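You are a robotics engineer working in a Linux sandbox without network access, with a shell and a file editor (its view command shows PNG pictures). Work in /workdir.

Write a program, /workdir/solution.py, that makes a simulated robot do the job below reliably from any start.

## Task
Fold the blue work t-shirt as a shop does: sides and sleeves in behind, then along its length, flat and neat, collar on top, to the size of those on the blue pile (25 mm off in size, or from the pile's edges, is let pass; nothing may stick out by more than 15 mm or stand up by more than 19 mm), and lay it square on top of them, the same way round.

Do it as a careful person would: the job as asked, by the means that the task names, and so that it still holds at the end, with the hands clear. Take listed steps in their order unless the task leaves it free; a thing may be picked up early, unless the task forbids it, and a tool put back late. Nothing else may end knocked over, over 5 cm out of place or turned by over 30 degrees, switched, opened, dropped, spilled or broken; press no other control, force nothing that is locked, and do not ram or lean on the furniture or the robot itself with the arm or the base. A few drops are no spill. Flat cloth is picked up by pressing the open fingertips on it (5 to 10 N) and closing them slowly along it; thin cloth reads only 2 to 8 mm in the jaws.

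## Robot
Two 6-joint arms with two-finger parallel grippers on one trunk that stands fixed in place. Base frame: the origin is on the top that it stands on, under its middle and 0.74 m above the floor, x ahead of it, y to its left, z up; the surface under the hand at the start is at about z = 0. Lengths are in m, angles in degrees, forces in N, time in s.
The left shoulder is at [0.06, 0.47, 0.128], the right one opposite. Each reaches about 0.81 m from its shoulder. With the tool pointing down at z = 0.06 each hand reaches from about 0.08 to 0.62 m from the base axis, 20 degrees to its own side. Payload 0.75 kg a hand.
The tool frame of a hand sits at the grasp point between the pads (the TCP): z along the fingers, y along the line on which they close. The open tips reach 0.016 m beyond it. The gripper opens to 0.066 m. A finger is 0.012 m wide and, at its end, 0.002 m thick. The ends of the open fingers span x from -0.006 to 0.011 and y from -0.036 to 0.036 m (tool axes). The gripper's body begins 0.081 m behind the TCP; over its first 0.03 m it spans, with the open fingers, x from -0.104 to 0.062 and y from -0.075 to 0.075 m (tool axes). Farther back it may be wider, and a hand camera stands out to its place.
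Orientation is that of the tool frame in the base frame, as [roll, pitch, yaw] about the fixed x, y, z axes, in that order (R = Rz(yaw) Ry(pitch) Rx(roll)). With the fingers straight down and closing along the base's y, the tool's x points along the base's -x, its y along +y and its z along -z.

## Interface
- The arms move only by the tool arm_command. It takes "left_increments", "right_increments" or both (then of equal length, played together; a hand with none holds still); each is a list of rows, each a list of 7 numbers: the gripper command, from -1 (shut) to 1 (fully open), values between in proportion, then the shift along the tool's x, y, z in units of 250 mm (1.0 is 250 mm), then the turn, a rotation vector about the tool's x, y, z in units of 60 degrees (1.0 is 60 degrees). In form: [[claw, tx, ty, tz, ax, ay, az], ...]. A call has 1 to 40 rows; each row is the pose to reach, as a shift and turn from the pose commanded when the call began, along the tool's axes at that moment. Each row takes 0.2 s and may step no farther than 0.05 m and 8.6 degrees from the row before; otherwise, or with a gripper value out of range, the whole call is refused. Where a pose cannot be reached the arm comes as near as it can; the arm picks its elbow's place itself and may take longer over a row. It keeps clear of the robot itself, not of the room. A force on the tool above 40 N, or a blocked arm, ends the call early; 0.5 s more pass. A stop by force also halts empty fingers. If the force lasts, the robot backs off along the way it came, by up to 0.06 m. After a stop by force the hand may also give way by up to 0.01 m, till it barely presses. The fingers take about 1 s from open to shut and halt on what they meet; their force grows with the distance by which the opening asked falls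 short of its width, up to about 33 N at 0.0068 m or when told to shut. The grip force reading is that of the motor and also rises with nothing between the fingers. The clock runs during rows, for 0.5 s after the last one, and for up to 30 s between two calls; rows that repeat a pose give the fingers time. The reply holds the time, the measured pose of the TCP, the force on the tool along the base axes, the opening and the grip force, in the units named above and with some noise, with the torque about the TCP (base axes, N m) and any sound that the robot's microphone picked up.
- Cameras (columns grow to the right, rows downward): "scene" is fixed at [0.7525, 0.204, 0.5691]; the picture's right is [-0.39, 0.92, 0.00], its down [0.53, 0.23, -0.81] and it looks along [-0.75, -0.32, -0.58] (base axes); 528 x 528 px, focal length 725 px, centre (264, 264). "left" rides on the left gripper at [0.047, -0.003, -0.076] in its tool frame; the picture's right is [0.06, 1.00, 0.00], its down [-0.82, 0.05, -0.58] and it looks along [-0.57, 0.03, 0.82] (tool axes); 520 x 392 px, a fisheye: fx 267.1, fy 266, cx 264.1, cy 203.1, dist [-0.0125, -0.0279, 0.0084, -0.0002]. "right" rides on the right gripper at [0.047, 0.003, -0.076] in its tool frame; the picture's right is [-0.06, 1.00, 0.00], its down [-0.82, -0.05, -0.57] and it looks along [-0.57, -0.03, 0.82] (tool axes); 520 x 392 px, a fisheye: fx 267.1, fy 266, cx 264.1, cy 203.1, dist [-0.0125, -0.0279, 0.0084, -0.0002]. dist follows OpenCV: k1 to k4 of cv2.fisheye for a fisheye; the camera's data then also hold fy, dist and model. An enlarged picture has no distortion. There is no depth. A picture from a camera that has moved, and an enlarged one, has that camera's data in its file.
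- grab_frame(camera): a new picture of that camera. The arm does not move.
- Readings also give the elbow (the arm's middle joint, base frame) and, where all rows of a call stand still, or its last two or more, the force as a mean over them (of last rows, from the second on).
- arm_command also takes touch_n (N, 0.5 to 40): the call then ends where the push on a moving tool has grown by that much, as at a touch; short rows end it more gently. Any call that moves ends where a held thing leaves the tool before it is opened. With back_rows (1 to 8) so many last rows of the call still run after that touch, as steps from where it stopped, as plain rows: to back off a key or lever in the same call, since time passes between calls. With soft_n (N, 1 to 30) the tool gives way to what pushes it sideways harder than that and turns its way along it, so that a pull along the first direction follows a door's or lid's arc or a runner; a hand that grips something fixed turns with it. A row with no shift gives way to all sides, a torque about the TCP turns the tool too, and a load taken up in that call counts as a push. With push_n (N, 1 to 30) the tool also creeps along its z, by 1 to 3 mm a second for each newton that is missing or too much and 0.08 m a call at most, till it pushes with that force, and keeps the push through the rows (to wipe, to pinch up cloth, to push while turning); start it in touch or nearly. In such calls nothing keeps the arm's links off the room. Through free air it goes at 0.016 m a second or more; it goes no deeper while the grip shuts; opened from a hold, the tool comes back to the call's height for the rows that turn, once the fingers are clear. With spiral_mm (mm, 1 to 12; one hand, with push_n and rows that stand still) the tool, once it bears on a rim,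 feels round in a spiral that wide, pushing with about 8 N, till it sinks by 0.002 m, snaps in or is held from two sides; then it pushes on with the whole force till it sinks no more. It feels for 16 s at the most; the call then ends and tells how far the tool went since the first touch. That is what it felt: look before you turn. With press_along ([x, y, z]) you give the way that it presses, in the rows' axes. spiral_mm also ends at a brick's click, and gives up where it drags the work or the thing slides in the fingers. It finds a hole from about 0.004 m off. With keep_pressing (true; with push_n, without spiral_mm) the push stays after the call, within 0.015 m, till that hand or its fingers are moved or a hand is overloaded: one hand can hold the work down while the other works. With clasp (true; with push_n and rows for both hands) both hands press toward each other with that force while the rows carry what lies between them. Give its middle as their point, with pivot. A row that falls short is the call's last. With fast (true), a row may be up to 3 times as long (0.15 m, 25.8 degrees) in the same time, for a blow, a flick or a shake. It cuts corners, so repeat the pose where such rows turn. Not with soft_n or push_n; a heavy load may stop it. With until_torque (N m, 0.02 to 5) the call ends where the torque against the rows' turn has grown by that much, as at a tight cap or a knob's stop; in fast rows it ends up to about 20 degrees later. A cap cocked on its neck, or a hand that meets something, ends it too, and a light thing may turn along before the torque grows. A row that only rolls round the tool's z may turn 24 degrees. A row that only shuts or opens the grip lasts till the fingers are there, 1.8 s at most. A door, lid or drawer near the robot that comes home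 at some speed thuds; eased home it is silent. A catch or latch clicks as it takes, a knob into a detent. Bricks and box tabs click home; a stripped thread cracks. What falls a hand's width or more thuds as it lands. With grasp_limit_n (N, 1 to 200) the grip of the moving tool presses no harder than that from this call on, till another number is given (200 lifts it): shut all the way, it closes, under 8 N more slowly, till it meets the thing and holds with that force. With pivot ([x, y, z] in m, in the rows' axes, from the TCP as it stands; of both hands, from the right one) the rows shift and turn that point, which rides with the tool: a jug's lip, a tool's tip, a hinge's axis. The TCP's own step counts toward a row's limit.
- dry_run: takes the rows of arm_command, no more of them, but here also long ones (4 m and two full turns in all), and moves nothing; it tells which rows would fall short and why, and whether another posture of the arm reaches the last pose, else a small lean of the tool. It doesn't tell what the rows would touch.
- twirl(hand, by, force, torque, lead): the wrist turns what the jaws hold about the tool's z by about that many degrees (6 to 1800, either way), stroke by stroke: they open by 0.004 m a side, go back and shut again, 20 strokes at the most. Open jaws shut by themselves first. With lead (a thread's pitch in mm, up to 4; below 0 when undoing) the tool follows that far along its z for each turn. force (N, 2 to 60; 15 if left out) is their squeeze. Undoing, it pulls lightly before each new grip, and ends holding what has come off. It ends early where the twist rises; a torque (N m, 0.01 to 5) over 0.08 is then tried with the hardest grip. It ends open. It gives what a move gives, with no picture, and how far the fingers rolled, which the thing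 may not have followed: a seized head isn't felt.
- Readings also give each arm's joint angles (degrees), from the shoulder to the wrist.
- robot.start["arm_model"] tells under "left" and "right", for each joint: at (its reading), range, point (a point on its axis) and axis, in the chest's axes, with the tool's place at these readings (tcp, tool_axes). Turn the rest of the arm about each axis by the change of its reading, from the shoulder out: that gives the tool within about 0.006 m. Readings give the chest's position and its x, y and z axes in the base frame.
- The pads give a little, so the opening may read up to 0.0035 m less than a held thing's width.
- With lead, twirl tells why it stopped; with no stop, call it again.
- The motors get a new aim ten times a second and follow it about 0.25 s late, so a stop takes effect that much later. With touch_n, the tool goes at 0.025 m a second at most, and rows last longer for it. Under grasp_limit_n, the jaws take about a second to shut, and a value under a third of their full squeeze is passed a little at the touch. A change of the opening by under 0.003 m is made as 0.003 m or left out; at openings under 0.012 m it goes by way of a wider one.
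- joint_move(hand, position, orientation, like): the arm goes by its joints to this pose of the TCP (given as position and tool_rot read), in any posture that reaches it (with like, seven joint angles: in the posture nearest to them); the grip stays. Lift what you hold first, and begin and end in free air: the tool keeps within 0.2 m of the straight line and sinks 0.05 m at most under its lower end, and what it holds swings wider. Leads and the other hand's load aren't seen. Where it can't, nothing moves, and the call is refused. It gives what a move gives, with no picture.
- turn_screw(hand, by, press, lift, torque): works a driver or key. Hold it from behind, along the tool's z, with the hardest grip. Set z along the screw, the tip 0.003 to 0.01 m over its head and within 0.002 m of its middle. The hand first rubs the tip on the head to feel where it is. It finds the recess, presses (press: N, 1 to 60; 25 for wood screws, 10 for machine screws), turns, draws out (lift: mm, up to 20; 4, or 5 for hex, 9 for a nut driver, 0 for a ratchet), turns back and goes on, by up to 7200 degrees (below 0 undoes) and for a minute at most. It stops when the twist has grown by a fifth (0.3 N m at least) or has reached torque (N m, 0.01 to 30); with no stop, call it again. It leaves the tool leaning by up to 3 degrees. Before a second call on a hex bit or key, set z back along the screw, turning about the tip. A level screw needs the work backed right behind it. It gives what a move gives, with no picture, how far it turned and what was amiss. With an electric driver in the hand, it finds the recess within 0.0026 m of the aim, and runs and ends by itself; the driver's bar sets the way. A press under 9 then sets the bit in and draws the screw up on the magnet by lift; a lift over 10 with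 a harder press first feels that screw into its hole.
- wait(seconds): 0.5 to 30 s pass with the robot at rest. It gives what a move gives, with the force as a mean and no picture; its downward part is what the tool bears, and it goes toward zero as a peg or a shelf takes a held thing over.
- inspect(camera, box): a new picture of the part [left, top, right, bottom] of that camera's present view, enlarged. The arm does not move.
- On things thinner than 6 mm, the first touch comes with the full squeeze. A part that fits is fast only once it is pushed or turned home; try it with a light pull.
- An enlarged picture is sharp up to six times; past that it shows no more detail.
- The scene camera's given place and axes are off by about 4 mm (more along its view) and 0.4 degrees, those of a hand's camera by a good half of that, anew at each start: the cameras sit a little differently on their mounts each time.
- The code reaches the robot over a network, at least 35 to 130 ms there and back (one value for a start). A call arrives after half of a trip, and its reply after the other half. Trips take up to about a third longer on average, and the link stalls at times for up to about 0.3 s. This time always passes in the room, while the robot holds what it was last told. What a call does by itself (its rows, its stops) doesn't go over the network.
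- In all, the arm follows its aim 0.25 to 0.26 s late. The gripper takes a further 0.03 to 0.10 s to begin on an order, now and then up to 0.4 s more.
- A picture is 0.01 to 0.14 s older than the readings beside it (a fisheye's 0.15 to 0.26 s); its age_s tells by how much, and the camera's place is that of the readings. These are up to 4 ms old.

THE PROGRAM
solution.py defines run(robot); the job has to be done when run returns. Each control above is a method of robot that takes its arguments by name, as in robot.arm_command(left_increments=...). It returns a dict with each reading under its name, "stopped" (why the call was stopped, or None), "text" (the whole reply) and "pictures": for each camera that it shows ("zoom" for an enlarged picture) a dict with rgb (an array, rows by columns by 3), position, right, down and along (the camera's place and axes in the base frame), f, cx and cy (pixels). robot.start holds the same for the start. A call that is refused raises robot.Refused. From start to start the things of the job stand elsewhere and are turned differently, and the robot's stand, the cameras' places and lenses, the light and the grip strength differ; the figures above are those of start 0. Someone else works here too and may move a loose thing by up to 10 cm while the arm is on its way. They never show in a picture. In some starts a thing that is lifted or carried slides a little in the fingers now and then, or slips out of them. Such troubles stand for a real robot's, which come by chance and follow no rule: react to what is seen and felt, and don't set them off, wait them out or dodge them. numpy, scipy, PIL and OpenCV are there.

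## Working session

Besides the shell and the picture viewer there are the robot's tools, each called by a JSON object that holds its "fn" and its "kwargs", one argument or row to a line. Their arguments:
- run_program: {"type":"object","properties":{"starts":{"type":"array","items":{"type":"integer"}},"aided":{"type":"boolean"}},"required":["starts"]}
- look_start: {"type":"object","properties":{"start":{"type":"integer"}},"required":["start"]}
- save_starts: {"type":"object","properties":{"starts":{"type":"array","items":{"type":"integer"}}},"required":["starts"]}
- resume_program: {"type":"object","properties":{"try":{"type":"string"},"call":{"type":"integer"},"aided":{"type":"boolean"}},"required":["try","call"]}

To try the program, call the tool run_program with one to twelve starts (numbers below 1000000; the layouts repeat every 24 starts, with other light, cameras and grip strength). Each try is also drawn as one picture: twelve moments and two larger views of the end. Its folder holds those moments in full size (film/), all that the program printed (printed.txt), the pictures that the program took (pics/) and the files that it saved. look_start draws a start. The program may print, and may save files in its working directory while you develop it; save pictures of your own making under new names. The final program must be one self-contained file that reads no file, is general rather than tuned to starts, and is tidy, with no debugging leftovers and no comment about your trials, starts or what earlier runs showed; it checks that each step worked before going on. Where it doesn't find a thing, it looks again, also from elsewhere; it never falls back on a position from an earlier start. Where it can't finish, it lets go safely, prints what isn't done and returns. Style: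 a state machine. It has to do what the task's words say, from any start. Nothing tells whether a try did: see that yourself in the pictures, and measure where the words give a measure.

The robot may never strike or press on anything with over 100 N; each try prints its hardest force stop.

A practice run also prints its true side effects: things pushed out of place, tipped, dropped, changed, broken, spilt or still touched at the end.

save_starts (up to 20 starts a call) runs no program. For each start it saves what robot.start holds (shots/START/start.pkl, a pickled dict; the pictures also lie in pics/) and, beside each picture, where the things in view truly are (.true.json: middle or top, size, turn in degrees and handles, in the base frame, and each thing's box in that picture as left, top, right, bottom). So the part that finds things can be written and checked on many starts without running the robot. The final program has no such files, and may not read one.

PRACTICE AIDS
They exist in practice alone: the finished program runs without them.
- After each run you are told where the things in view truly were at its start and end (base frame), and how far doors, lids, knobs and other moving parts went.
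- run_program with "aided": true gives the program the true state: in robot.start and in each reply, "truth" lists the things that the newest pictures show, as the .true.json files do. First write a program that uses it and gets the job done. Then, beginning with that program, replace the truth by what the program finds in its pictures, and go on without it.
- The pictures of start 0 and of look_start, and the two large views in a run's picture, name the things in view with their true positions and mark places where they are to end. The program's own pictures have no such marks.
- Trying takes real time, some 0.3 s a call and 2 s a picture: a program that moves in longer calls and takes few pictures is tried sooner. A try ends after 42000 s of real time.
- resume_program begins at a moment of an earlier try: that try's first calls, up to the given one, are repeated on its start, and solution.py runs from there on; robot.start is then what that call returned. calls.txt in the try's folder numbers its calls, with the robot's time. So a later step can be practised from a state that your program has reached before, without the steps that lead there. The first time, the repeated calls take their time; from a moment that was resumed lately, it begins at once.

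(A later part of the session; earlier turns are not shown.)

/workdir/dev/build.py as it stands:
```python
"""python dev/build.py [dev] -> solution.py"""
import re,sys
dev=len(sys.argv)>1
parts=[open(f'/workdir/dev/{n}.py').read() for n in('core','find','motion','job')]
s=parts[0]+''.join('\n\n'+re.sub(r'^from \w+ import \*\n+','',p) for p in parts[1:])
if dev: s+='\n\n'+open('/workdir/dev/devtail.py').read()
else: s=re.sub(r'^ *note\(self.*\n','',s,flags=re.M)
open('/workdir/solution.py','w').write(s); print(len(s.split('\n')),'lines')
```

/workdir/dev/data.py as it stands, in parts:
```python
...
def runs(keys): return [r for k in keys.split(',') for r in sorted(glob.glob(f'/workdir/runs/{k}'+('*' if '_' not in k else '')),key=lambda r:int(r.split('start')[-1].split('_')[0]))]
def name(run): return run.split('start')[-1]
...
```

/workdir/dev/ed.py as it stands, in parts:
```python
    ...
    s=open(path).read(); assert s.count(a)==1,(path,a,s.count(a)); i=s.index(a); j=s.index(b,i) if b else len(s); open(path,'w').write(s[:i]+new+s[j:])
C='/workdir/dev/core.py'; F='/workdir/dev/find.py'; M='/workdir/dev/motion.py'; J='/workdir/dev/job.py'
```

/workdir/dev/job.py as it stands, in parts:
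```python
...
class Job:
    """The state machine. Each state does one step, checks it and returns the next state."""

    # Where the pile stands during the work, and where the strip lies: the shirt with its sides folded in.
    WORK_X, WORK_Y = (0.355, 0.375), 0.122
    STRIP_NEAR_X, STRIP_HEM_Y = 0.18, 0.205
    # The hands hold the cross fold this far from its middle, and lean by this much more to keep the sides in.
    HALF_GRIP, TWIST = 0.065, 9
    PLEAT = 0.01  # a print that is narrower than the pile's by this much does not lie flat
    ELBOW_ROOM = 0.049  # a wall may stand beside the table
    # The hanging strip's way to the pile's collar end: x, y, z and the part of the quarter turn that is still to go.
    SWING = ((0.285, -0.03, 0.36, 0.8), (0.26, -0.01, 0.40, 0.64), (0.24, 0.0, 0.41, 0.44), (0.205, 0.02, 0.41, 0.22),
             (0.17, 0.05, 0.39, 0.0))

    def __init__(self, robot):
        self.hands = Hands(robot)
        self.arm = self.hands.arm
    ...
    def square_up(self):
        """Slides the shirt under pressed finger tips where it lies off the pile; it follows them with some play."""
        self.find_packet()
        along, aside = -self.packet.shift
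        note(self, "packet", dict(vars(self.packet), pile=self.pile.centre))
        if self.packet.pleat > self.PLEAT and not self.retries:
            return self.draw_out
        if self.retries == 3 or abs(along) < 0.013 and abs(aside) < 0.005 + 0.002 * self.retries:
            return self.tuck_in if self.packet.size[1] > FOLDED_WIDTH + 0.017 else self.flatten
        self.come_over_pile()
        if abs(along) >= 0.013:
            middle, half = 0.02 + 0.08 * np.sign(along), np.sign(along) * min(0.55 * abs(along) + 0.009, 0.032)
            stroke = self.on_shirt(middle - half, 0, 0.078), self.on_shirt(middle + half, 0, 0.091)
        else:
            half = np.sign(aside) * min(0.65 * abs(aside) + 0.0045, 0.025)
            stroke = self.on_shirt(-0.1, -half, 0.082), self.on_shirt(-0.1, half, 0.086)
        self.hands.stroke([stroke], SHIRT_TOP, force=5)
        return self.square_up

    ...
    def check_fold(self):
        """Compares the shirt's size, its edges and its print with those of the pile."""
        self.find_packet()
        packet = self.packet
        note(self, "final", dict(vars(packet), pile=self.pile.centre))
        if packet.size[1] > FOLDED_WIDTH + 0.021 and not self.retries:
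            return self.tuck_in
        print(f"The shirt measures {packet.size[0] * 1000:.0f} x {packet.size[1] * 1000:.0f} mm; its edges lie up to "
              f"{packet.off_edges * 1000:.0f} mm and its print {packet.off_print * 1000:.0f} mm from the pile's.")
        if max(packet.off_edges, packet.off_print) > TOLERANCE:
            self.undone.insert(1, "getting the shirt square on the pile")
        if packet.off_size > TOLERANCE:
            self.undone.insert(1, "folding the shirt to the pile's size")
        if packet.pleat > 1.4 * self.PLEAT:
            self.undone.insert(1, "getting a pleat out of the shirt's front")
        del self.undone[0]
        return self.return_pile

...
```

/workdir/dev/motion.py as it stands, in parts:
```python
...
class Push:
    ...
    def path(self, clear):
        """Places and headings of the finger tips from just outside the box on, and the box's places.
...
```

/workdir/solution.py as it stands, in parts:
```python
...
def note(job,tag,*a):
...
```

View /workdir/viz/s.png

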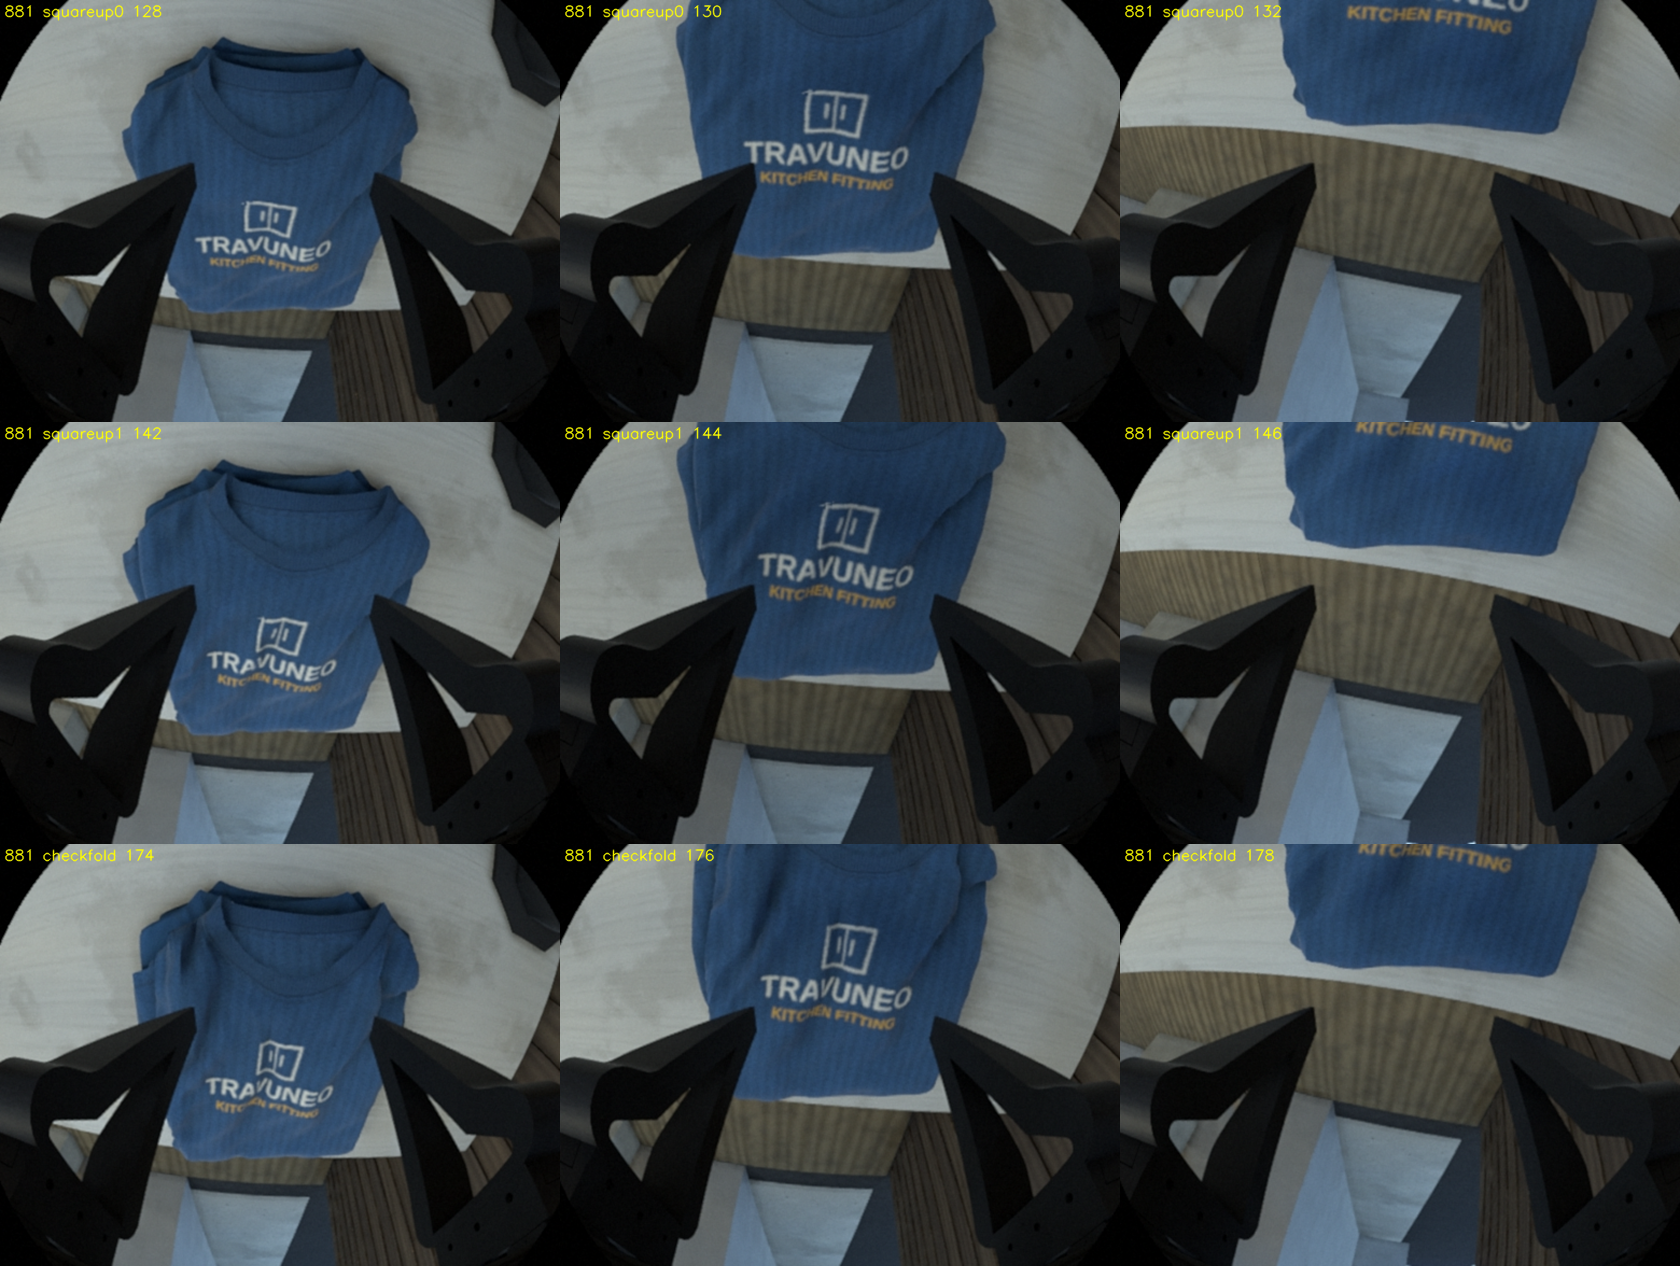

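```bash
cd /workdir && cat > dev/hemc.py <<'EOF'
import sys,re,ast; sys.path.insert(0,'/workdir/dev')
from data import *
rows=[]
for run in runs(sys.argv[1]):
    if not os.path.exists(run+'/log.txt'): continue
    L=open(run+'/log.txt').read().split('\n')
    t=[l for l in L if 'truth takefold' in l]; r=[l for l in L if 'REL packet0' in l]; s=[l for l in L if l.startswith('## strip')]; p=[l for l in L if l.startswith('## packet')]
    f=[l for l in L if 'truth foldsides' in l]
    if not(t and r and s and p): continue
    own=np.array(ast.literal_eval(re.search(r'own (\[\[.*?\]\])',t[0]).group(1)))
    cor=np.array(ast.literal_eval(re.search(r'corners (\[\[.*?\]\])',t[0]).group(1)))
    hem=cor[cor[:,1]>0]; far,near=hem[:,0].max(),hem[:,0].min()
    w=float(re.search(r"'width': ([\d.]+)",s[0]).group(1)); h=float(re.search(r"'heading': ([\d.]+)",s[0]).group(1))
    size=re.search(r"'size': (\[.*?\])",p[0]).group(1)
    print(name(run),f'strip {w:.3f} h{h:5.1f} hemw {far-near:.3f} in0 {far-own[0,0]:.3f} in1 {own[1,0]-near:.3f} y0 {own[0,1]:.3f} y1 {own[1,1]:.3f}',size,r[0].split(' N ')[1][:125])
EOF
python dev/hemc.py 054,056,065
```

```text
780 strip 0.260 h 91.4 hemw 0.247 in0 0.066 in1 0.103 y0 0.222 y1 0.205 [0.372, 0.308] (-171,0) M (6,-1) own (-130,-74) (-132,23) (-103,16) (-78,18) quad (169,-124) (166,126) (-164,148) (-141,-156) top 0.072
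782 strip 0.268 h 90.6 hemw 0.271 in0 0.094 in1 0.092 y0 0.218 y1 0.211 [0.369, 0.3] (-157,7) M (17,8) own (-129,-64) (-121,39) (-71,-12) (-67,30) quad (185,-115) (177,126) (-142,156) (-127,-141) top 0.081
784 strip 0.264 h 89.9 hemw 0.248 in0 0.085 in1 0.082 y0 0.220 y1 0.204 [0.362, 0.288] (-155,14) M (12,5) own (-145,-61) (-144,49) (-76,28) (-71,12) quad (160,-129) (169,132) (-139,157) (-142,-121) top 0.071
789 strip 0.268 h 90.6 hemw 0.260 in0 0.079 in1 0.095 y0 0.224 y1 0.220 [0.371, 0.292] (-161,12) M (15,5) own (-111,-52) (-132,34) (-79,-7) (-71,26) quad (173,-125) (173,131) (-142,160) (-145,-132) top 0.073
790 strip 0.268 h 91.0 hemw 0.267 in0 0.091 in1 0.081 y0 0.219 y1 0.220 [0.368, 0.298] (-161,-13) M (12,-5) own (-135,-62) (-131,51) (-74,15) (-81,-33) quad (173,-135) (171,132) (-155,128) (-140,-156) top 0.071
791 strip 0.260 h 90.6 hemw 0.260 in0 0.077 in1 0.088 y0 0.220 y1 0.218 [0.381, 0.295] (-142,-19) M (24,-13) own (-119,-76) (-134,18) (-62,-11) (-52,-26) quad (191,-128) (168,123) (-150,113) (-122,-154) top 0.07
793 strip 0.262 h 90.5 hemw 0.265 in0 0.076 in1 0.113 y0 0.222 y1 0.215 [0.373, 0.288] (-174,0) M (4,-1) own (-137,-66) (-139,37) (-84,-13) (-72,31) quad (156,-132) (155,127) (-174,124) (-156,-144) top 0.072
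796 strip 0.260 h 91.2 hemw 0.262 in0 0.088 in1 0.092 y0 0.214 y1 0.202 [0.376, 0.312] (-163,-2) M (14,3) own (-121,-73) (-121,44) (-91,-18) (-76,12) quad (184,-121) (175,130) (-153,162) (-133,-143) top 0.077
797 strip 0.264 h 89.7 hemw 0.252 in0 0.068 in1 0.106 y0 0.217 y1 0.207 [0.391, 0.298] (-145,-28) M (29,-5) own (-96,-73) (-107,4) (-84,3) (-63,6) quad (207,-116) (164,139) (-159,109) (-107,-166) top 0.079
799 strip 0.260 h 91.3 hemw 0.254 in0 0.085 in1 0.091 y0 0.214 y1 0.212 [0.357, 0.286] (-158,13) M (10,2) own (-146,-84) (-148,37) (-78,15) (-75,-1) quad (162,-118) (170,118) (-145,140) (-133,-147) top 0.076
801 strip 0.256 h 91.5 hemw 0.262 in0 0.077 in1 0.110 y0 0.220 y1 0.212 [0.374, 0.297] (-186,21) M (-10,8) own (-150,-72) (-162,37) (-109,22) (-98,32) quad (154,-111) (150,126) (-177,154) (-172,-123) top 0.068
803 strip 0.262 h 90.5 hemw 0.258 in0 0.078 in1 0.100 y0 0.227 y1 0.220 [0.374, 0.298] (-155,15) M (14,3) own (-138,-72) (-133,34) (-68,-13) (-61,37) quad (177,-117) (165,125) (-153,148) (-125,-140) top 0.07
828 strip 0.266 h 90.9 hemw 0.262 in0 0.077 in1 0.102 y0 0.224 y1 0.217 [0.37, 0.294] (-172,15) M (6,4) own (-133,-38) (-135,39) (-89,13) (-85,8) quad (157,-133) (169,133) (-161,149) (-149,-142) top 0.073
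830 strip 0.270 h 90.2 hemw 0.256 in0 0.076 in1 0.081 y0 0.221 y1 0.216 [0.366, 0.295] (-166,-5) M (13,-13) own (-123,-101) (-129,25) (-79,23) (-80,-30) quad (181,-136) (159,124) (-149,124) (-142,-164) top 0.071
832 strip 0.264 h 91.1 hemw 0.254 in0 0.076 in1 0.104 y0 0.220 y1 0.218 [0.372, 0.293] (-166,13) M (12,0) own (-124,-61) (-133,28) (-59,-20) (-70,29) quad (171,-125) (171,125) (-151,145) (-139,-141) top 0.071
838 strip 0.266 h 90.1 hemw 0.256 in0 0.068 in1 0.111 y0 0.221 y1 0.213 [0.37, 0.289] (-166,9) M (8,0) own (-135,-60) (-129,19) (-66,-36) (-79,16) quad (163,-123) (169,126) (-152,155) (-154,-133) top 0.08
839 strip 0.272 h 89.7 hemw 0.265 in0 0.078 in1 0.085 y0 0.218 y1 0.215 [0.375, 0.287] (-162,-23) M (12,-12) own (-128,-57) (-129,16) (-59,-8) (-90,-35) quad (177,-140) (163,121) (-160,125) (-130,-160) top 0.076
841 strip 0.276 h 90.0 hemw 0.271 in0 0.082 in1 0.071 y0 0.220 y1 0.216 [0.375, 0.285] (-149,-8) M (20,2) own (-129,-50) (-144,69) (-54,7) (-56,-30) quad (178,-131) (164,137) (-145,142) (-130,-140) top 0.073
842 strip 0.272 h 90.3 hemw 0.257 in0 0.079 in1 0.086 y0 0.219 y1 0.220 [0.362, 0.292] (-156,-6) M (14,-4) own (-136,-85) (-136,19) (-70,46) (-74,-21) quad (168,-134) (165,132) (-146,139) (-136,-151) top 0.073
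844 strip 0.262 h 90.8 hemw 0.259 in0 0.079 in1 0.113 y0 0.223 y1 0.208 [0.383, 0.314] (-179,-14) M (4,0) own (-124,-77) (-128,52) (-115,40) (-96,-17) quad (167,-125) (163,133) (-175,145) (-141,-166) top 0.071
845 strip 0.266 h 90.9 hemw 0.257 in0 0.075 in1 0.123 y0 0.212 y1 0.193 [0.375, 0.313] (-169,11) M (12,3) own (-111,-59) (-108,17) (-91,5) (-87,25) quad (171,-132) (168,128) (-150,155) (-148,-152) top 0.076
847 strip 0.260 h 91.0 hemw 0.241 in0 0.076 in1 0.096 y0 0.217 y1 0.200 [0.369, 0.288] (-158,16) M (14,8) own (-130,-50) (-131,42) (-97,33) (-47,-1) quad (168,-121) (176,128) (-144,161) (-138,-131) top 0.075
849 strip 0.258 h 90.4 hemw 0.253 in0 0.066 in1 0.121 y0 0.221 y1 0.206 [0.377, 0.286] (-158,10) M (21,3) own (-125,-65) (-111,7) (-72,16) (-59,-19) quad (175,-122) (180,124) (-147,146) (-139,-133) top 0.074
851 strip 0.264 h 90.5 hemw 0.254 in0 0.079 in1 0.087 y0 0.226 y1 0.214 [0.375, 0.309] (-160,0) M (14,1) own (-134,-87) (-127,40) (-66,24) (-83,3) quad (177,-130) (172,135) (-152,129) (-134,-155) top 0.075
876 strip 0.260 h 90.1 hemw 0.257 in0 0.078 in1 0.111 y0 0.218 y1 0.207 [0.373, 0.3] (-167,11) M (11,5) own (-127,-84) (-126,48) (-88,-3) (-83,-14) quad (177,-112) (173,129) (-150,165) (-140,-142) top 0.075
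877 strip 0.282 h 90.2 hemw 0.247 in0 0.080 in1 0.078 y0 0.213 y1 0.208 [0.371, 0.315] (-166,-3) M (9,0) own (-128,-74) (-131,42) (-94,25) (-81,-12) quad (172,-138) (164,137) (-157,152) (-128,-166) top 0.07
878 strip 0.274 h 90.9 hemw 0.270 in0 0.081 in1 0.090 y0 0.223 y1 0.228 [0.363, 0.302] (-156,-11) M (11,-13) own (-136,-108) (-161,61) (-61,-10) (-87,-29) quad (173,-130) (154,131) (-154,122) (-126,-170) top 0.07
879 strip 0.268 h 91.1 hemw 0.264 in0 0.073 in1 0.105 y0 0.221 y1 0.211 [0.37, 0.288] (-164,32) M (9,6) own (-133,-65) (-132,36) (-79,-2) (-79,-8) quad (164,-129) (178,125) (-149,161) (-157,-121) top 0.072
880 strip 0.274 h 90.3 hemw 0.257 in0 0.076 in1 0.095 y0 0.213 y1 0.213 [0.37, 0.307] (-164,7) M (15,2) own (-119,-60) (-128,46) (-79,43) (-86,-28) quad (177,-128) (173,141) (-161,141) (-133,-152) top 0.068
881 strip 0.254 h 92.5 hemw 0.250 in0 0.028 in1 0.058 y0 0.216 y1 0.199 [0.374, 0.316] (-149,16) M (20,-7) own (-115,-135) (-134,47) (-63,20) (-52,-38) quad (181,-125) (164,130) (-141,127) (-95,-166) top 0.074
882 strip 0.274 h 91.0 hemw 0.261 in0 0.076 in1 0.091 y0 0.223 y1 0.221 [0.367, 0.305] (-165,-4) M (11,-2) own (-130,-68) (-132,17) (-73,-14) (-83,15) quad (178,-128) (165,137) (-151,137) (-133,-159) top 0.073
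883 strip 0.264 h 91.3 hemw 0.258 in0 0.066 in1 0.088 y0 0.216 y1 0.205 [0.371, 0.277] (-159,10) M (9,1) own (-135,-69) (-127,29) (-86,24) (-70,20) quad (161,-138) (164,132) (-165,133) (-160,-127) top 0.078
884 strip 0.256 h 90.1 hemw 0.242 in0 0.079 in1 0.116 y0 0.220 y1 0.201 [0.373, 0.3] (-172,9) M (7,0) own (-133,-88) (-132,20) (-97,13) (-83,35) quad (173,116) (-161,145) (-151,-146) (171,-127) top 0.074
885 strip 0.274 h 90.0 hemw 0.254 in0 0.092 in1 0.077 y0 0.219 y1 0.221 [0.372, 0.294] (-165,5) M (16,0) own (-118,-62) (-122,49) (-69,8) (-82,-21) quad (174,-135) (174,126) (-149,150) (-146,-138) top 0.071
886 strip 0.274 h 90.7 hemw 0.261 in0 0.071 in1 0.108 y0 0.221 y1 0.213 [0.372, 0.289] (-164,0) M (15,0) own (-132,-67) (-130,24) (-61,-22) (-72,-21) quad (166,-133) (159,142) (-166,135) (-137,-143) top 0.073
887 strip 0.252 h 91.8 hemw 0.260 in0 0.080 in1 0.057 y0 0.219 y1 0.209 [0.373, 0.294] (-162,5) M (12,0) own (-131,-72) (-143,50) (-80,3) (-58,39) quad (178,-123) (160,116) (-158,139) (-142,-139) top 0.076
```

```bash
cd /workdir && for s in 881 887 876 885; do echo == $s; grep -A14 "## fold_sides" runs/065_start$s/log.txt | cut -c1-250; done; python dev/hemc.py 044,051,053 | cut -c1-150
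```

```text
== 881
## fold_sides
   truth foldsides own [[0.551, 0.388, 0.002], [0.227, 0.386, 0.016], [0.209, -0.107, 0.001], [0.541, -0.096, 0.001]] N [0.31, -0.232, 0.002] open 0.67 top 0.071 corners [[0.585, 0.383, 0.013], [0.171, 0.381, 0.018], [0.165, -0.18, 0.001], [0.525, -0
## side [ 0.435 -0.2  ] [0.48  0.369]
[80 t=130.4 real=1853] side L[0.481 0.369 0.05 ] F[2 0 3] w0.0451 R[ 0.437 -0.191  0.045] F[1 1 3] w0.0451 
[81 t=131.4 real=1870] side L[0.483 0.37  0.019] F[1 0 6] w0.0451 R[ 0.441 -0.19   0.019] F[-2  0 11] w0.0451 
[82 t=137.0 real=2045] side L[0.484 0.37  0.019] F[-4  1  6] w0.0067 R[ 0.442 -0.189  0.018] F[ 2  2 14] w0.0041 
[83 t=138.4 real=2089] side L[0.449 0.356 0.138] F[ 1 -1 -5] w0.0028 R[ 0.452 -0.241  0.131] F[ 1  2 -4] w0.0039 
[84 t=142.3 real=2181] side L[0.359 0.21  0.547] F[-2  0 -3] w0.0028 R[ 0.37  -0.424  0.546] F[4 1 5] w0.0039 
## hang2
[85 t=145.7 real=2258] hang2 L[0.192 0.201 0.312] F[ 4 -9  4] w0.0028 R[ 0.189 -0.425  0.302] F[4 1 2] w0.0039 
## turn
[86 t=149.4 real=2359] turn L[0.454 0.197 0.072] F[-9  5  0] w0.0030 R[ 0.462 -0.414  0.03 ] F[-6 -1  2] w0.0039 
[87 t=150.8 real=2401] turn L[0.454 0.196 0.072] F[-7  5  0] w0.0299 R[ 0.465 -0.414  0.029] F[-8  0  0] w0.0299 
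[88 t=152.1 real=2432] turn L[0.468 0.201 0.175] F[-1  1 -4] w0.0299 R[ 0.476 -0.42   0.135] F[ 1  0 -4] w0.0299 
[89 t=154.2 real=2433] turn L[0.403 0.18  0.303] F[-6  6 -8] w0.0660 R[ 0.346 -0.292  0.301] F[ 1  0 -5] w0.0660 
== 887
## fold_sides
   truth foldsides own [[0.529, 0.407, 0.002], [0.17, 0.368, 0.002], [0.211, -0.126, 0.001], [0.521, -0.09, 0.001]] N [0.3, -0.22, 0.002] open 0.69 top 0.065 corners [[0.545, -0.177, 0.011], [0.543, 0.41, 0.005], [0.17, 0.368, 0.002], [0.19, -0.226, 
## side [ 0.432 -0.197] [0.442 0.37 ]
[90 t=134.1 real=1795] side L[0.44  0.376 0.045] F[ 1 -2  3] w0.0450 R[ 0.43  -0.199  0.04 ] F[1 1 4] w0.0450 
[91 t=135.0 real=1813] side L[0.442 0.373 0.018] F[ 0  0 11] w0.0450 R[ 0.434 -0.195  0.017] F[-5 -5 11] w0.0450 
[92 t=140.6 real=2012] side L[0.443 0.371 0.018] F[ 3  0 12] w0.0037 R[ 0.436 -0.194  0.017] F[-5 -3  9] w0.0081 
[93 t=142.0 real=2059] side L[0.445 0.36  0.135] F[ 1  0 -4] w0.0037 R[ 0.445 -0.249  0.129] F[ 0  0 -5] w0.0037 
[94 t=145.8 real=2150] side L[0.36  0.209 0.541] F[-1  0  0] w0.0037 R[ 0.368 -0.429  0.54 ] F[ 0  1 -4] w0.0034 
## hang2
[95 t=149.2 real=2219] hang2 L[0.194 0.204 0.308] F[ 5 -8  5] w0.0037 R[ 0.185 -0.437  0.303] F[4 2 3] w0.0034 
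## turn
[96 t=152.8 real=2317] turn L[0.447 0.198 0.068] F[-7  6  0] w0.0037 R[ 0.454 -0.419  0.027] F[-8 -2  3] w0.0037 
[97 t=155.2 real=2399] turn L[0.448 0.198 0.069] F[ 4 -2  2] w0.0295 R[ 0.457 -0.418  0.027] F[-2  0  3] w0.0295 
[98 t=156.4 real=2421] turn L[0.465 0.204 0.171] F[-2  1 -5] w0.0295 R[ 0.472 -0.429  0.133] F[-1  0 -5] w0.0295 
[99 t=158.5 real=2423] turn L[0.401 0.242 0.296] F[ 1  0 -5] w0.0657 R[ 0.346 -0.301  0.294] F[ 1  0 -5] w0.0657 
== 876
## fold_sides
   truth foldsides own [[0.587, 0.37, 0.002], [0.262, 0.36, 0.014], [0.215, -0.089, 0.001], [0.559, -0.116, 0.001]] N [0.292, -0.238, 0.002] open 0.71 top 0.06 corners [[0.587, 0.37, 0.002], [0.225, 0.395, 0.003], [0.148, -0.21, 0.012], [0.535, -0.18
## side [ 0.424 -0.21 ] [0.472 0.363]
[99 t=152.2 real=2456] side L[0.477 0.361 0.054] F[0 1 3] w0.0449 R[ 0.423 -0.207  0.046] F[1 1 3] w0.0445 
[100 t=153.4 real=2476] side L[0.477 0.36  0.018] F[ 2  0 14] w0.0451 R[ 0.425 -0.207  0.018] F[-2 -1 10] w0.0445 
[101 t=159.0 real=2656] side L[0.477 0.359 0.018] F[-1  0 11] w0.0053 R[ 0.427 -0.206  0.018] F[ 4  3 12] w0.0034 
[102 t=160.4 real=2699] side L[0.452 0.346 0.142] F[ 1  0 -5] w0.0050 R[ 0.45  -0.253  0.136] F[ 1  2 -5] w0.0034 
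[103 t=164.2 real=2786] side L[0.361 0.209 0.551] F[-2  1 -2] w0.0048 R[ 0.364 -0.426  0.546] F[ 6  3 11] w0.0034 
## hang2
[104 t=167.7 real=2855] hang2 L[0.195 0.203 0.315] F[ 3 -8  4] w0.0048 R[ 0.182 -0.426  0.302] F[4 2 2] w0.0034 
## turn
[105 t=171.3 real=2951] turn L[0.456 0.191 0.072] F[-7  5  1] w0.0048 R[ 0.458 -0.415  0.032] F[-7 -1  1] w0.0032 
[106 t=172.9 real=2995] turn L[0.457 0.191 0.073] F[-8  5  1] w0.0298 R[ 0.458 -0.415  0.032] F[-2  0 -1] w0.0302 
[107 t=174.1 real=3007] turn L[0.466 0.196 0.182] F[-1  1 -3] w0.0298 R[ 0.474 -0.425  0.141] F[ 1  0 -4] w0.0302 
[108 t=176.4 real=3009] turn L[0.402 0.177 0.308] F[-6  6 -8] w0.0657 R[ 0.341 -0.298  0.303] F[ 0  2 -4] w0.0659 
== 885
## fold_sides
   truth foldsides own [[0.57, 0.396, 0.002], [0.207, 0.39, 0.018], [0.201, -0.091, 0.001], [0.55, -0.099, 0.001]] N [0.305, -0.234, 0.002] open 0.72 top 0.054 corners [[0.508, -0.198, 0.001], [0.57, 0.397, 0.014], [0.176, 0.381, 0.015], [0.169, -0.2
## side [ 0.439 -0.211] [0.475 0.371]
[89 t=138.9 real=2302] side L[0.472 0.374 0.046] F[ 2 -1  3] w0.0450 R[ 0.436 -0.207  0.049] F[2 1 4] w0.0450 
[90 t=140.0 real=2321] side L[0.469 0.374 0.018] F[ 2 -1 13] w0.0451 R[ 0.439 -0.204  0.019] F[-2 -1 13] w0.0451 
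[91 t=145.7 real=2497] side L[0.471 0.374 0.018] F[-1 -1 13] w0.0042 R[ 0.44  -0.204  0.019] F[-7 -4 12] w0.0061 
[92 t=147.1 real=2541] side L[0.446 0.364 0.135] F[ 0  0 -5] w0.0042 R[ 0.446 -0.243  0.136] F[ 1  1 -5] w0.0037 
[93 t=151.0 real=2617] side L[0.358 0.213 0.541] F[ 1 -1  5] w0.0040 R[ 0.363 -0.423  0.541] F[ 6  3 13] w0.0037 
## hang2
[94 t=154.5 real=2691] hang2 L[0.193 0.212 0.311] F[ 3 -8  4] w0.0038 R[ 0.181 -0.424  0.306] F[4 3 3] w0.0037 
## turn
[95 t=158.1 real=2796] turn L[0.447 0.2   0.07 ] F[-8  4  0] w0.0038 R[ 0.458 -0.412  0.033] F[-8 -2  1] w0.0037 
[96 t=160.2 real=2859] turn L[0.449 0.199 0.069] F[-4  3 -1] w0.0299 R[ 0.458 -0.411  0.033] F[2 0 0] w0.0298 
[97 t=161.6 real=2877] turn L[0.462 0.203 0.173] F[ 0  0 -5] w0.0299 R[ 0.471 -0.419  0.137] F[ 2  0 -3] w0.0298 
[98 t=163.7 real=2879] turn L[0.402 0.245 0.297] F[ 0  0 -4] w0.0659 R[ 0.344 -0.293  0.304] F[ 0  0 -5] w0.0658 
728 strip 0.276 h 90.3 hemw 0.258 in0 0.070 in1 0.090 y0 0.221 y1 0.212 [0.368, 0.288] (-160,32) M (12,7) own (-134,-65) (-127,53) (-85,20) (-80,-24) 
729 strip 0.256 h 90.5 hemw 0.251 in0 0.075 in1 0.107 y0 0.221 y1 0.202 [0.382, 0.296] (-149,2) M (20,3) own (-126,-48) (-128,41) (-62,-20) (-61,14) q
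730 strip 0.260 h 90.2 hemw 0.263 in0 0.075 in1 0.118 y0 0.224 y1 0.204 [0.372, 0.288] (-154,-2) M (17,-3) own (-146,-91) (-122,25) (-64,-16) (-63,26)
731 strip 0.276 h 90.3 hemw 0.245 in0 0.084 in1 0.089 y0 0.215 y1 0.205 [0.37, 0.3] (-161,23) M (12,6) own (-135,-47) (-127,20) (-69,4) (-79,-4) quad 
732 strip 0.258 h 91.0 hemw 0.256 in0 0.082 in1 0.101 y0 0.225 y1 0.212 [0.373, 0.298] (-167,-3) M (12,1) own (-133,-58) (-121,29) (-96,29) (-73,25) q
733 strip 0.268 h 90.5 hemw 0.266 in0 0.077 in1 0.101 y0 0.211 y1 0.203 [0.365, 0.29] (-166,-7) M (6,0) own (-152,-55) (-135,41) (-81,15) (-80,4) quad
734 strip 0.262 h 91.1 hemw 0.258 in0 0.076 in1 0.091 y0 0.221 y1 0.209 [0.368, 0.287] (-193,12) M (-26,4) own (-168,-77) (-173,41) (-107,13) (-111,21
735 strip 0.266 h 91.6 hemw 0.260 in0 0.079 in1 0.114 y0 0.226 y1 0.216 [0.366, 0.298] (-156,15) M (12,-1) own (-146,-88) (-148,38) (-61,-34) (-76,19)
736 strip 0.278 h 90.8 hemw 0.261 in0 0.075 in1 0.093 y0 0.219 y1 0.217 [0.37, 0.285] (-168,16) M (9,5) own (-130,-53) (-125,20) (-80,18) (-93,-4) qua
737 strip 0.266 h 90.8 hemw 0.266 in0 0.080 in1 0.088 y0 0.226 y1 0.219 [0.367, 0.282] (-154,0) M (14,2) own (-151,-50) (-146,41) (-64,45) (-58,-32) q
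738 strip 0.264 h 90.5 hemw 0.275 in0 0.079 in1 0.094 y0 0.226 y1 0.219 [0.366, 0.297] (-154,5) M (14,0) own (-150,-68) (-142,33) (-71,9) (-63,20) qua
739 strip 0.266 h 90.1 hemw 0.261 in0 0.082 in1 0.098 y0 0.213 y1 0.208 [0.365, 0.291] (-161,18) M (12,5) own (-134,-37) (-133,36) (-78,18) (-72,-24) 
740 strip 0.268 h 90.0 hemw 0.251 in0 0.076 in1 0.109 y0 0.216 y1 0.202 [0.378, 0.284] (-158,-11) M (12,-4) own (-130,-58) (-128,29) (-95,24) (-81,-55
741 strip 0.262 h 90.2 hemw 0.266 in0 0.073 in1 0.109 y0 0.226 y1 0.206 [0.376, 0.296] (-165,23) M (14,7) own (-119,-73) (-113,33) (-93,10) (-86,5) qu
742 strip 0.268 h 89.8 hemw 0.207 in0 0.080 in1 0.047 y0 0.199 y1 0.123 [0.376, 0.296] (-180,18) M (14,9) own (-128,7) (-104,33) (-97,4) (-61,-9) quad
744 strip 0.264 h 91.1 hemw 0.267 in0 0.077 in1 0.094 y0 0.219 y1 0.219 [0.368, 0.295] (-163,-1) M (13,-1) own (-131,-50) (-133,26) (-80,21) (-85,11) 
745 strip 0.264 h 90.3 hemw 0.266 in0 0.080 in1 0.089 y0 0.224 y1 0.222 [0.365, 0.292] (-163,0) M (13,1) own (-128,-69) (-138,52) (-77,8) (-78,1) quad
746 strip 0.276 h 89.8 hemw 0.279 in0 0.077 in1 0.088 y0 0.218 y1 0.194 [0.364, 0.29] (-156,1) M (16,7) own (-137,-60) (-116,45) (-71,31) (-71,-46) qu
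747 strip 0.260 h 90.2 hemw 0.265 in0 0.082 in1 0.096 y0 0.223 y1 0.219 [0.36, 0.285] (-161,4) M (6,-5) own (-149,-92) (-146,30) (-75,12) (-86,8) quad
748 strip 0.262 h 91.3 hemw 0.254 in0 0.065 in1 0.118 y0 0.218 y1 0.206 [0.371, 0.298] (-168,5) M (8,3) own (-128,-99) (-141,41) (-88,-14) (-75,28) qu
749 strip 0.272 h 91.3 hemw 0.256 in0 0.081 in1 0.096 y0 0.214 y1 0.213 [0.372, 0.294] (-162,-7) M (17,-5) own (-117,-75) (-134,48) (-78,14) (-68,-48)
750 strip 0.276 h 89.4 hemw 0.270 in0 0.083 in1 0.088 y0 0.216 y1 0.214 [0.371, 0.283] (-151,15) M (21,12) own (-124,-34) (-146,59) (-63,36) (-55,-19)
751 strip 0.266 h 90.8 hemw 0.258 in0 0.072 in1 0.105 y0 0.217 y1 0.204 [0.374, 0.298] (-151,11) M (18,6) own (-128,-86) (-126,36) (-74,-12) (-65,1) q
768 strip 0.260 h 90.4 hemw 0.245 in0 0.085 in1 0.116 y0 0.217 y1 0.205 [0.37, 0.304] (-169,-4) M (7,1) own (-130,-82) (-132,22) (-93,13) (-95,5) quad
769 strip 0.272 h 90.0 hemw 0.263 in0 0.081 in1 0.091 y0 0.221 y1 0.213 [0.374, 0.298] (-149,12) M (19,3) own (-139,-72) (-122,22) (-56,4) (-79,-37) q
770 strip 0.266 h 90.3 hemw 0.256 in0 0.074 in1 0.109 y0 0.220 y1 0.213 [0.368, 0.299] (-171,18) M (4,5) own (-133,-56) (-135,37) (-100,15) (-95,-2) q
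771 strip 0.274 h 90.5 hemw 0.274 in0 0.092 in1 0.071 y0 0.218 y1 0.223 [0.372, 0.29] (-167,-13) M (8,2) own (-140,-44) (-136,61) (-86,47) (-99,12) qu
772 strip 0.266 h 90.7 hemw 0.257 in0 0.082 in1 0.092 y0 0.217 y1 0.214 [0.38, 0.304] (-167,13) M (11,1) own (-124,-64) (-119,38) (-80,29) (-92,24) qu
773 strip 0.266 h 90.4 hemw 0.253 in0 0.072 in1 0.104 y0 0.220 y1 0.213 [0.384, 0.298] (-176,2) M (11,0) own (-117,-81) (-117,18) (-93,6) (-74,22) qua
774 strip 0.272 h 89.8 hemw 0.262 in0 0.078 in1 0.091 y0 0.217 y1 0.212 [0.367, 0.307] (-146,-2) M (20,0) own (-137,-109) (-145,40) (-58,-2) (-57,14) 
775 strip 0.272 h 89.7 hemw 0.263 in0 0.085 in1 0.097 y0 0.215 y1 0.203 [0.389, 0.282] (-154,29) M (15,10) own (-157,-53) (-129,41) (-63,51) (-73,0) q
776 strip 0.274 h 90.1 hemw 0.259 in0 0.079 in1 0.094 y0 0.222 y1 0.217 [0.363, 0.304] (-155,11) M (14,6) own (-131,-47) (-144,58) (-64,-5) (-50,-26) 
777 strip 0.268 h 90.9 hemw 0.258 in0 0.076 in1 0.104 y0 0.220 y1 0.208 [0.377, 0.302] (-166,21) M (8,10) own (-133,-67) (-133,49) (-84,-14) (-91,35) 
778 strip 0.264 h 90.3 hemw 0.263 in0 0.078 in1 0.104 y0 0.219 y1 0.204 [0.375, 0.295] (-160,4) M (11,-1) own (-131,-44) (-129,47) (-92,15) (-82,-19) 
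779 strip 0.260 h 90.0 hemw 0.255 in0 0.089 in1 0.091 y0 0.224 y1 0.213 [0.375, 0.299] (-148,-6) M (17,-2) own (-145,-85) (-131,31) (-69,0) (-65,-2) q
```

```bash
cd /workdir && python - <<'EOF'
import re
p='dev/job.py'; s=open(p).read()
s=s.replace("PLEAT = 0.01  # a print","PLEAT = 0.014  # a print").replace("packet.pleat > 1.4 * self.PLEAT","packet.pleat > self.PLEAT")
open(p,'w').write(s)
EOF
python dev/build.py dev && timeout 500 python dev/fake2.py 0 5 17 2>&1 | tail -12; python dev/build.py && grep -c "note(" solution.py; awk 'length>120' solution.py | wc -l; python -m pyflakes solution.py 2>&1 | head; wc -l solution.py
```

```text
1606 lines
The shirt measures 370 x 295 mm; its edges lie up to 10 mm and its print 0 mm from the pile's.
Done.
== 0 time 268.2 calls 132 looks 49 pushes 3
The shirt measures 370 x 297 mm; its edges lie up to 18 mm and its print 0 mm from the pile's.
Done.
== 5 time 392.2 calls 193 looks 62 pushes 4
The shirt measures 370 x 305 mm; its edges lie up to 21 mm and its print 0 mm from the pile's.
Done.
== 17 time 352.0 calls 169 looks 57 pushes 3
1552 lines
0
0
python3.13: No module named pyflakes
1551 solution.py
```

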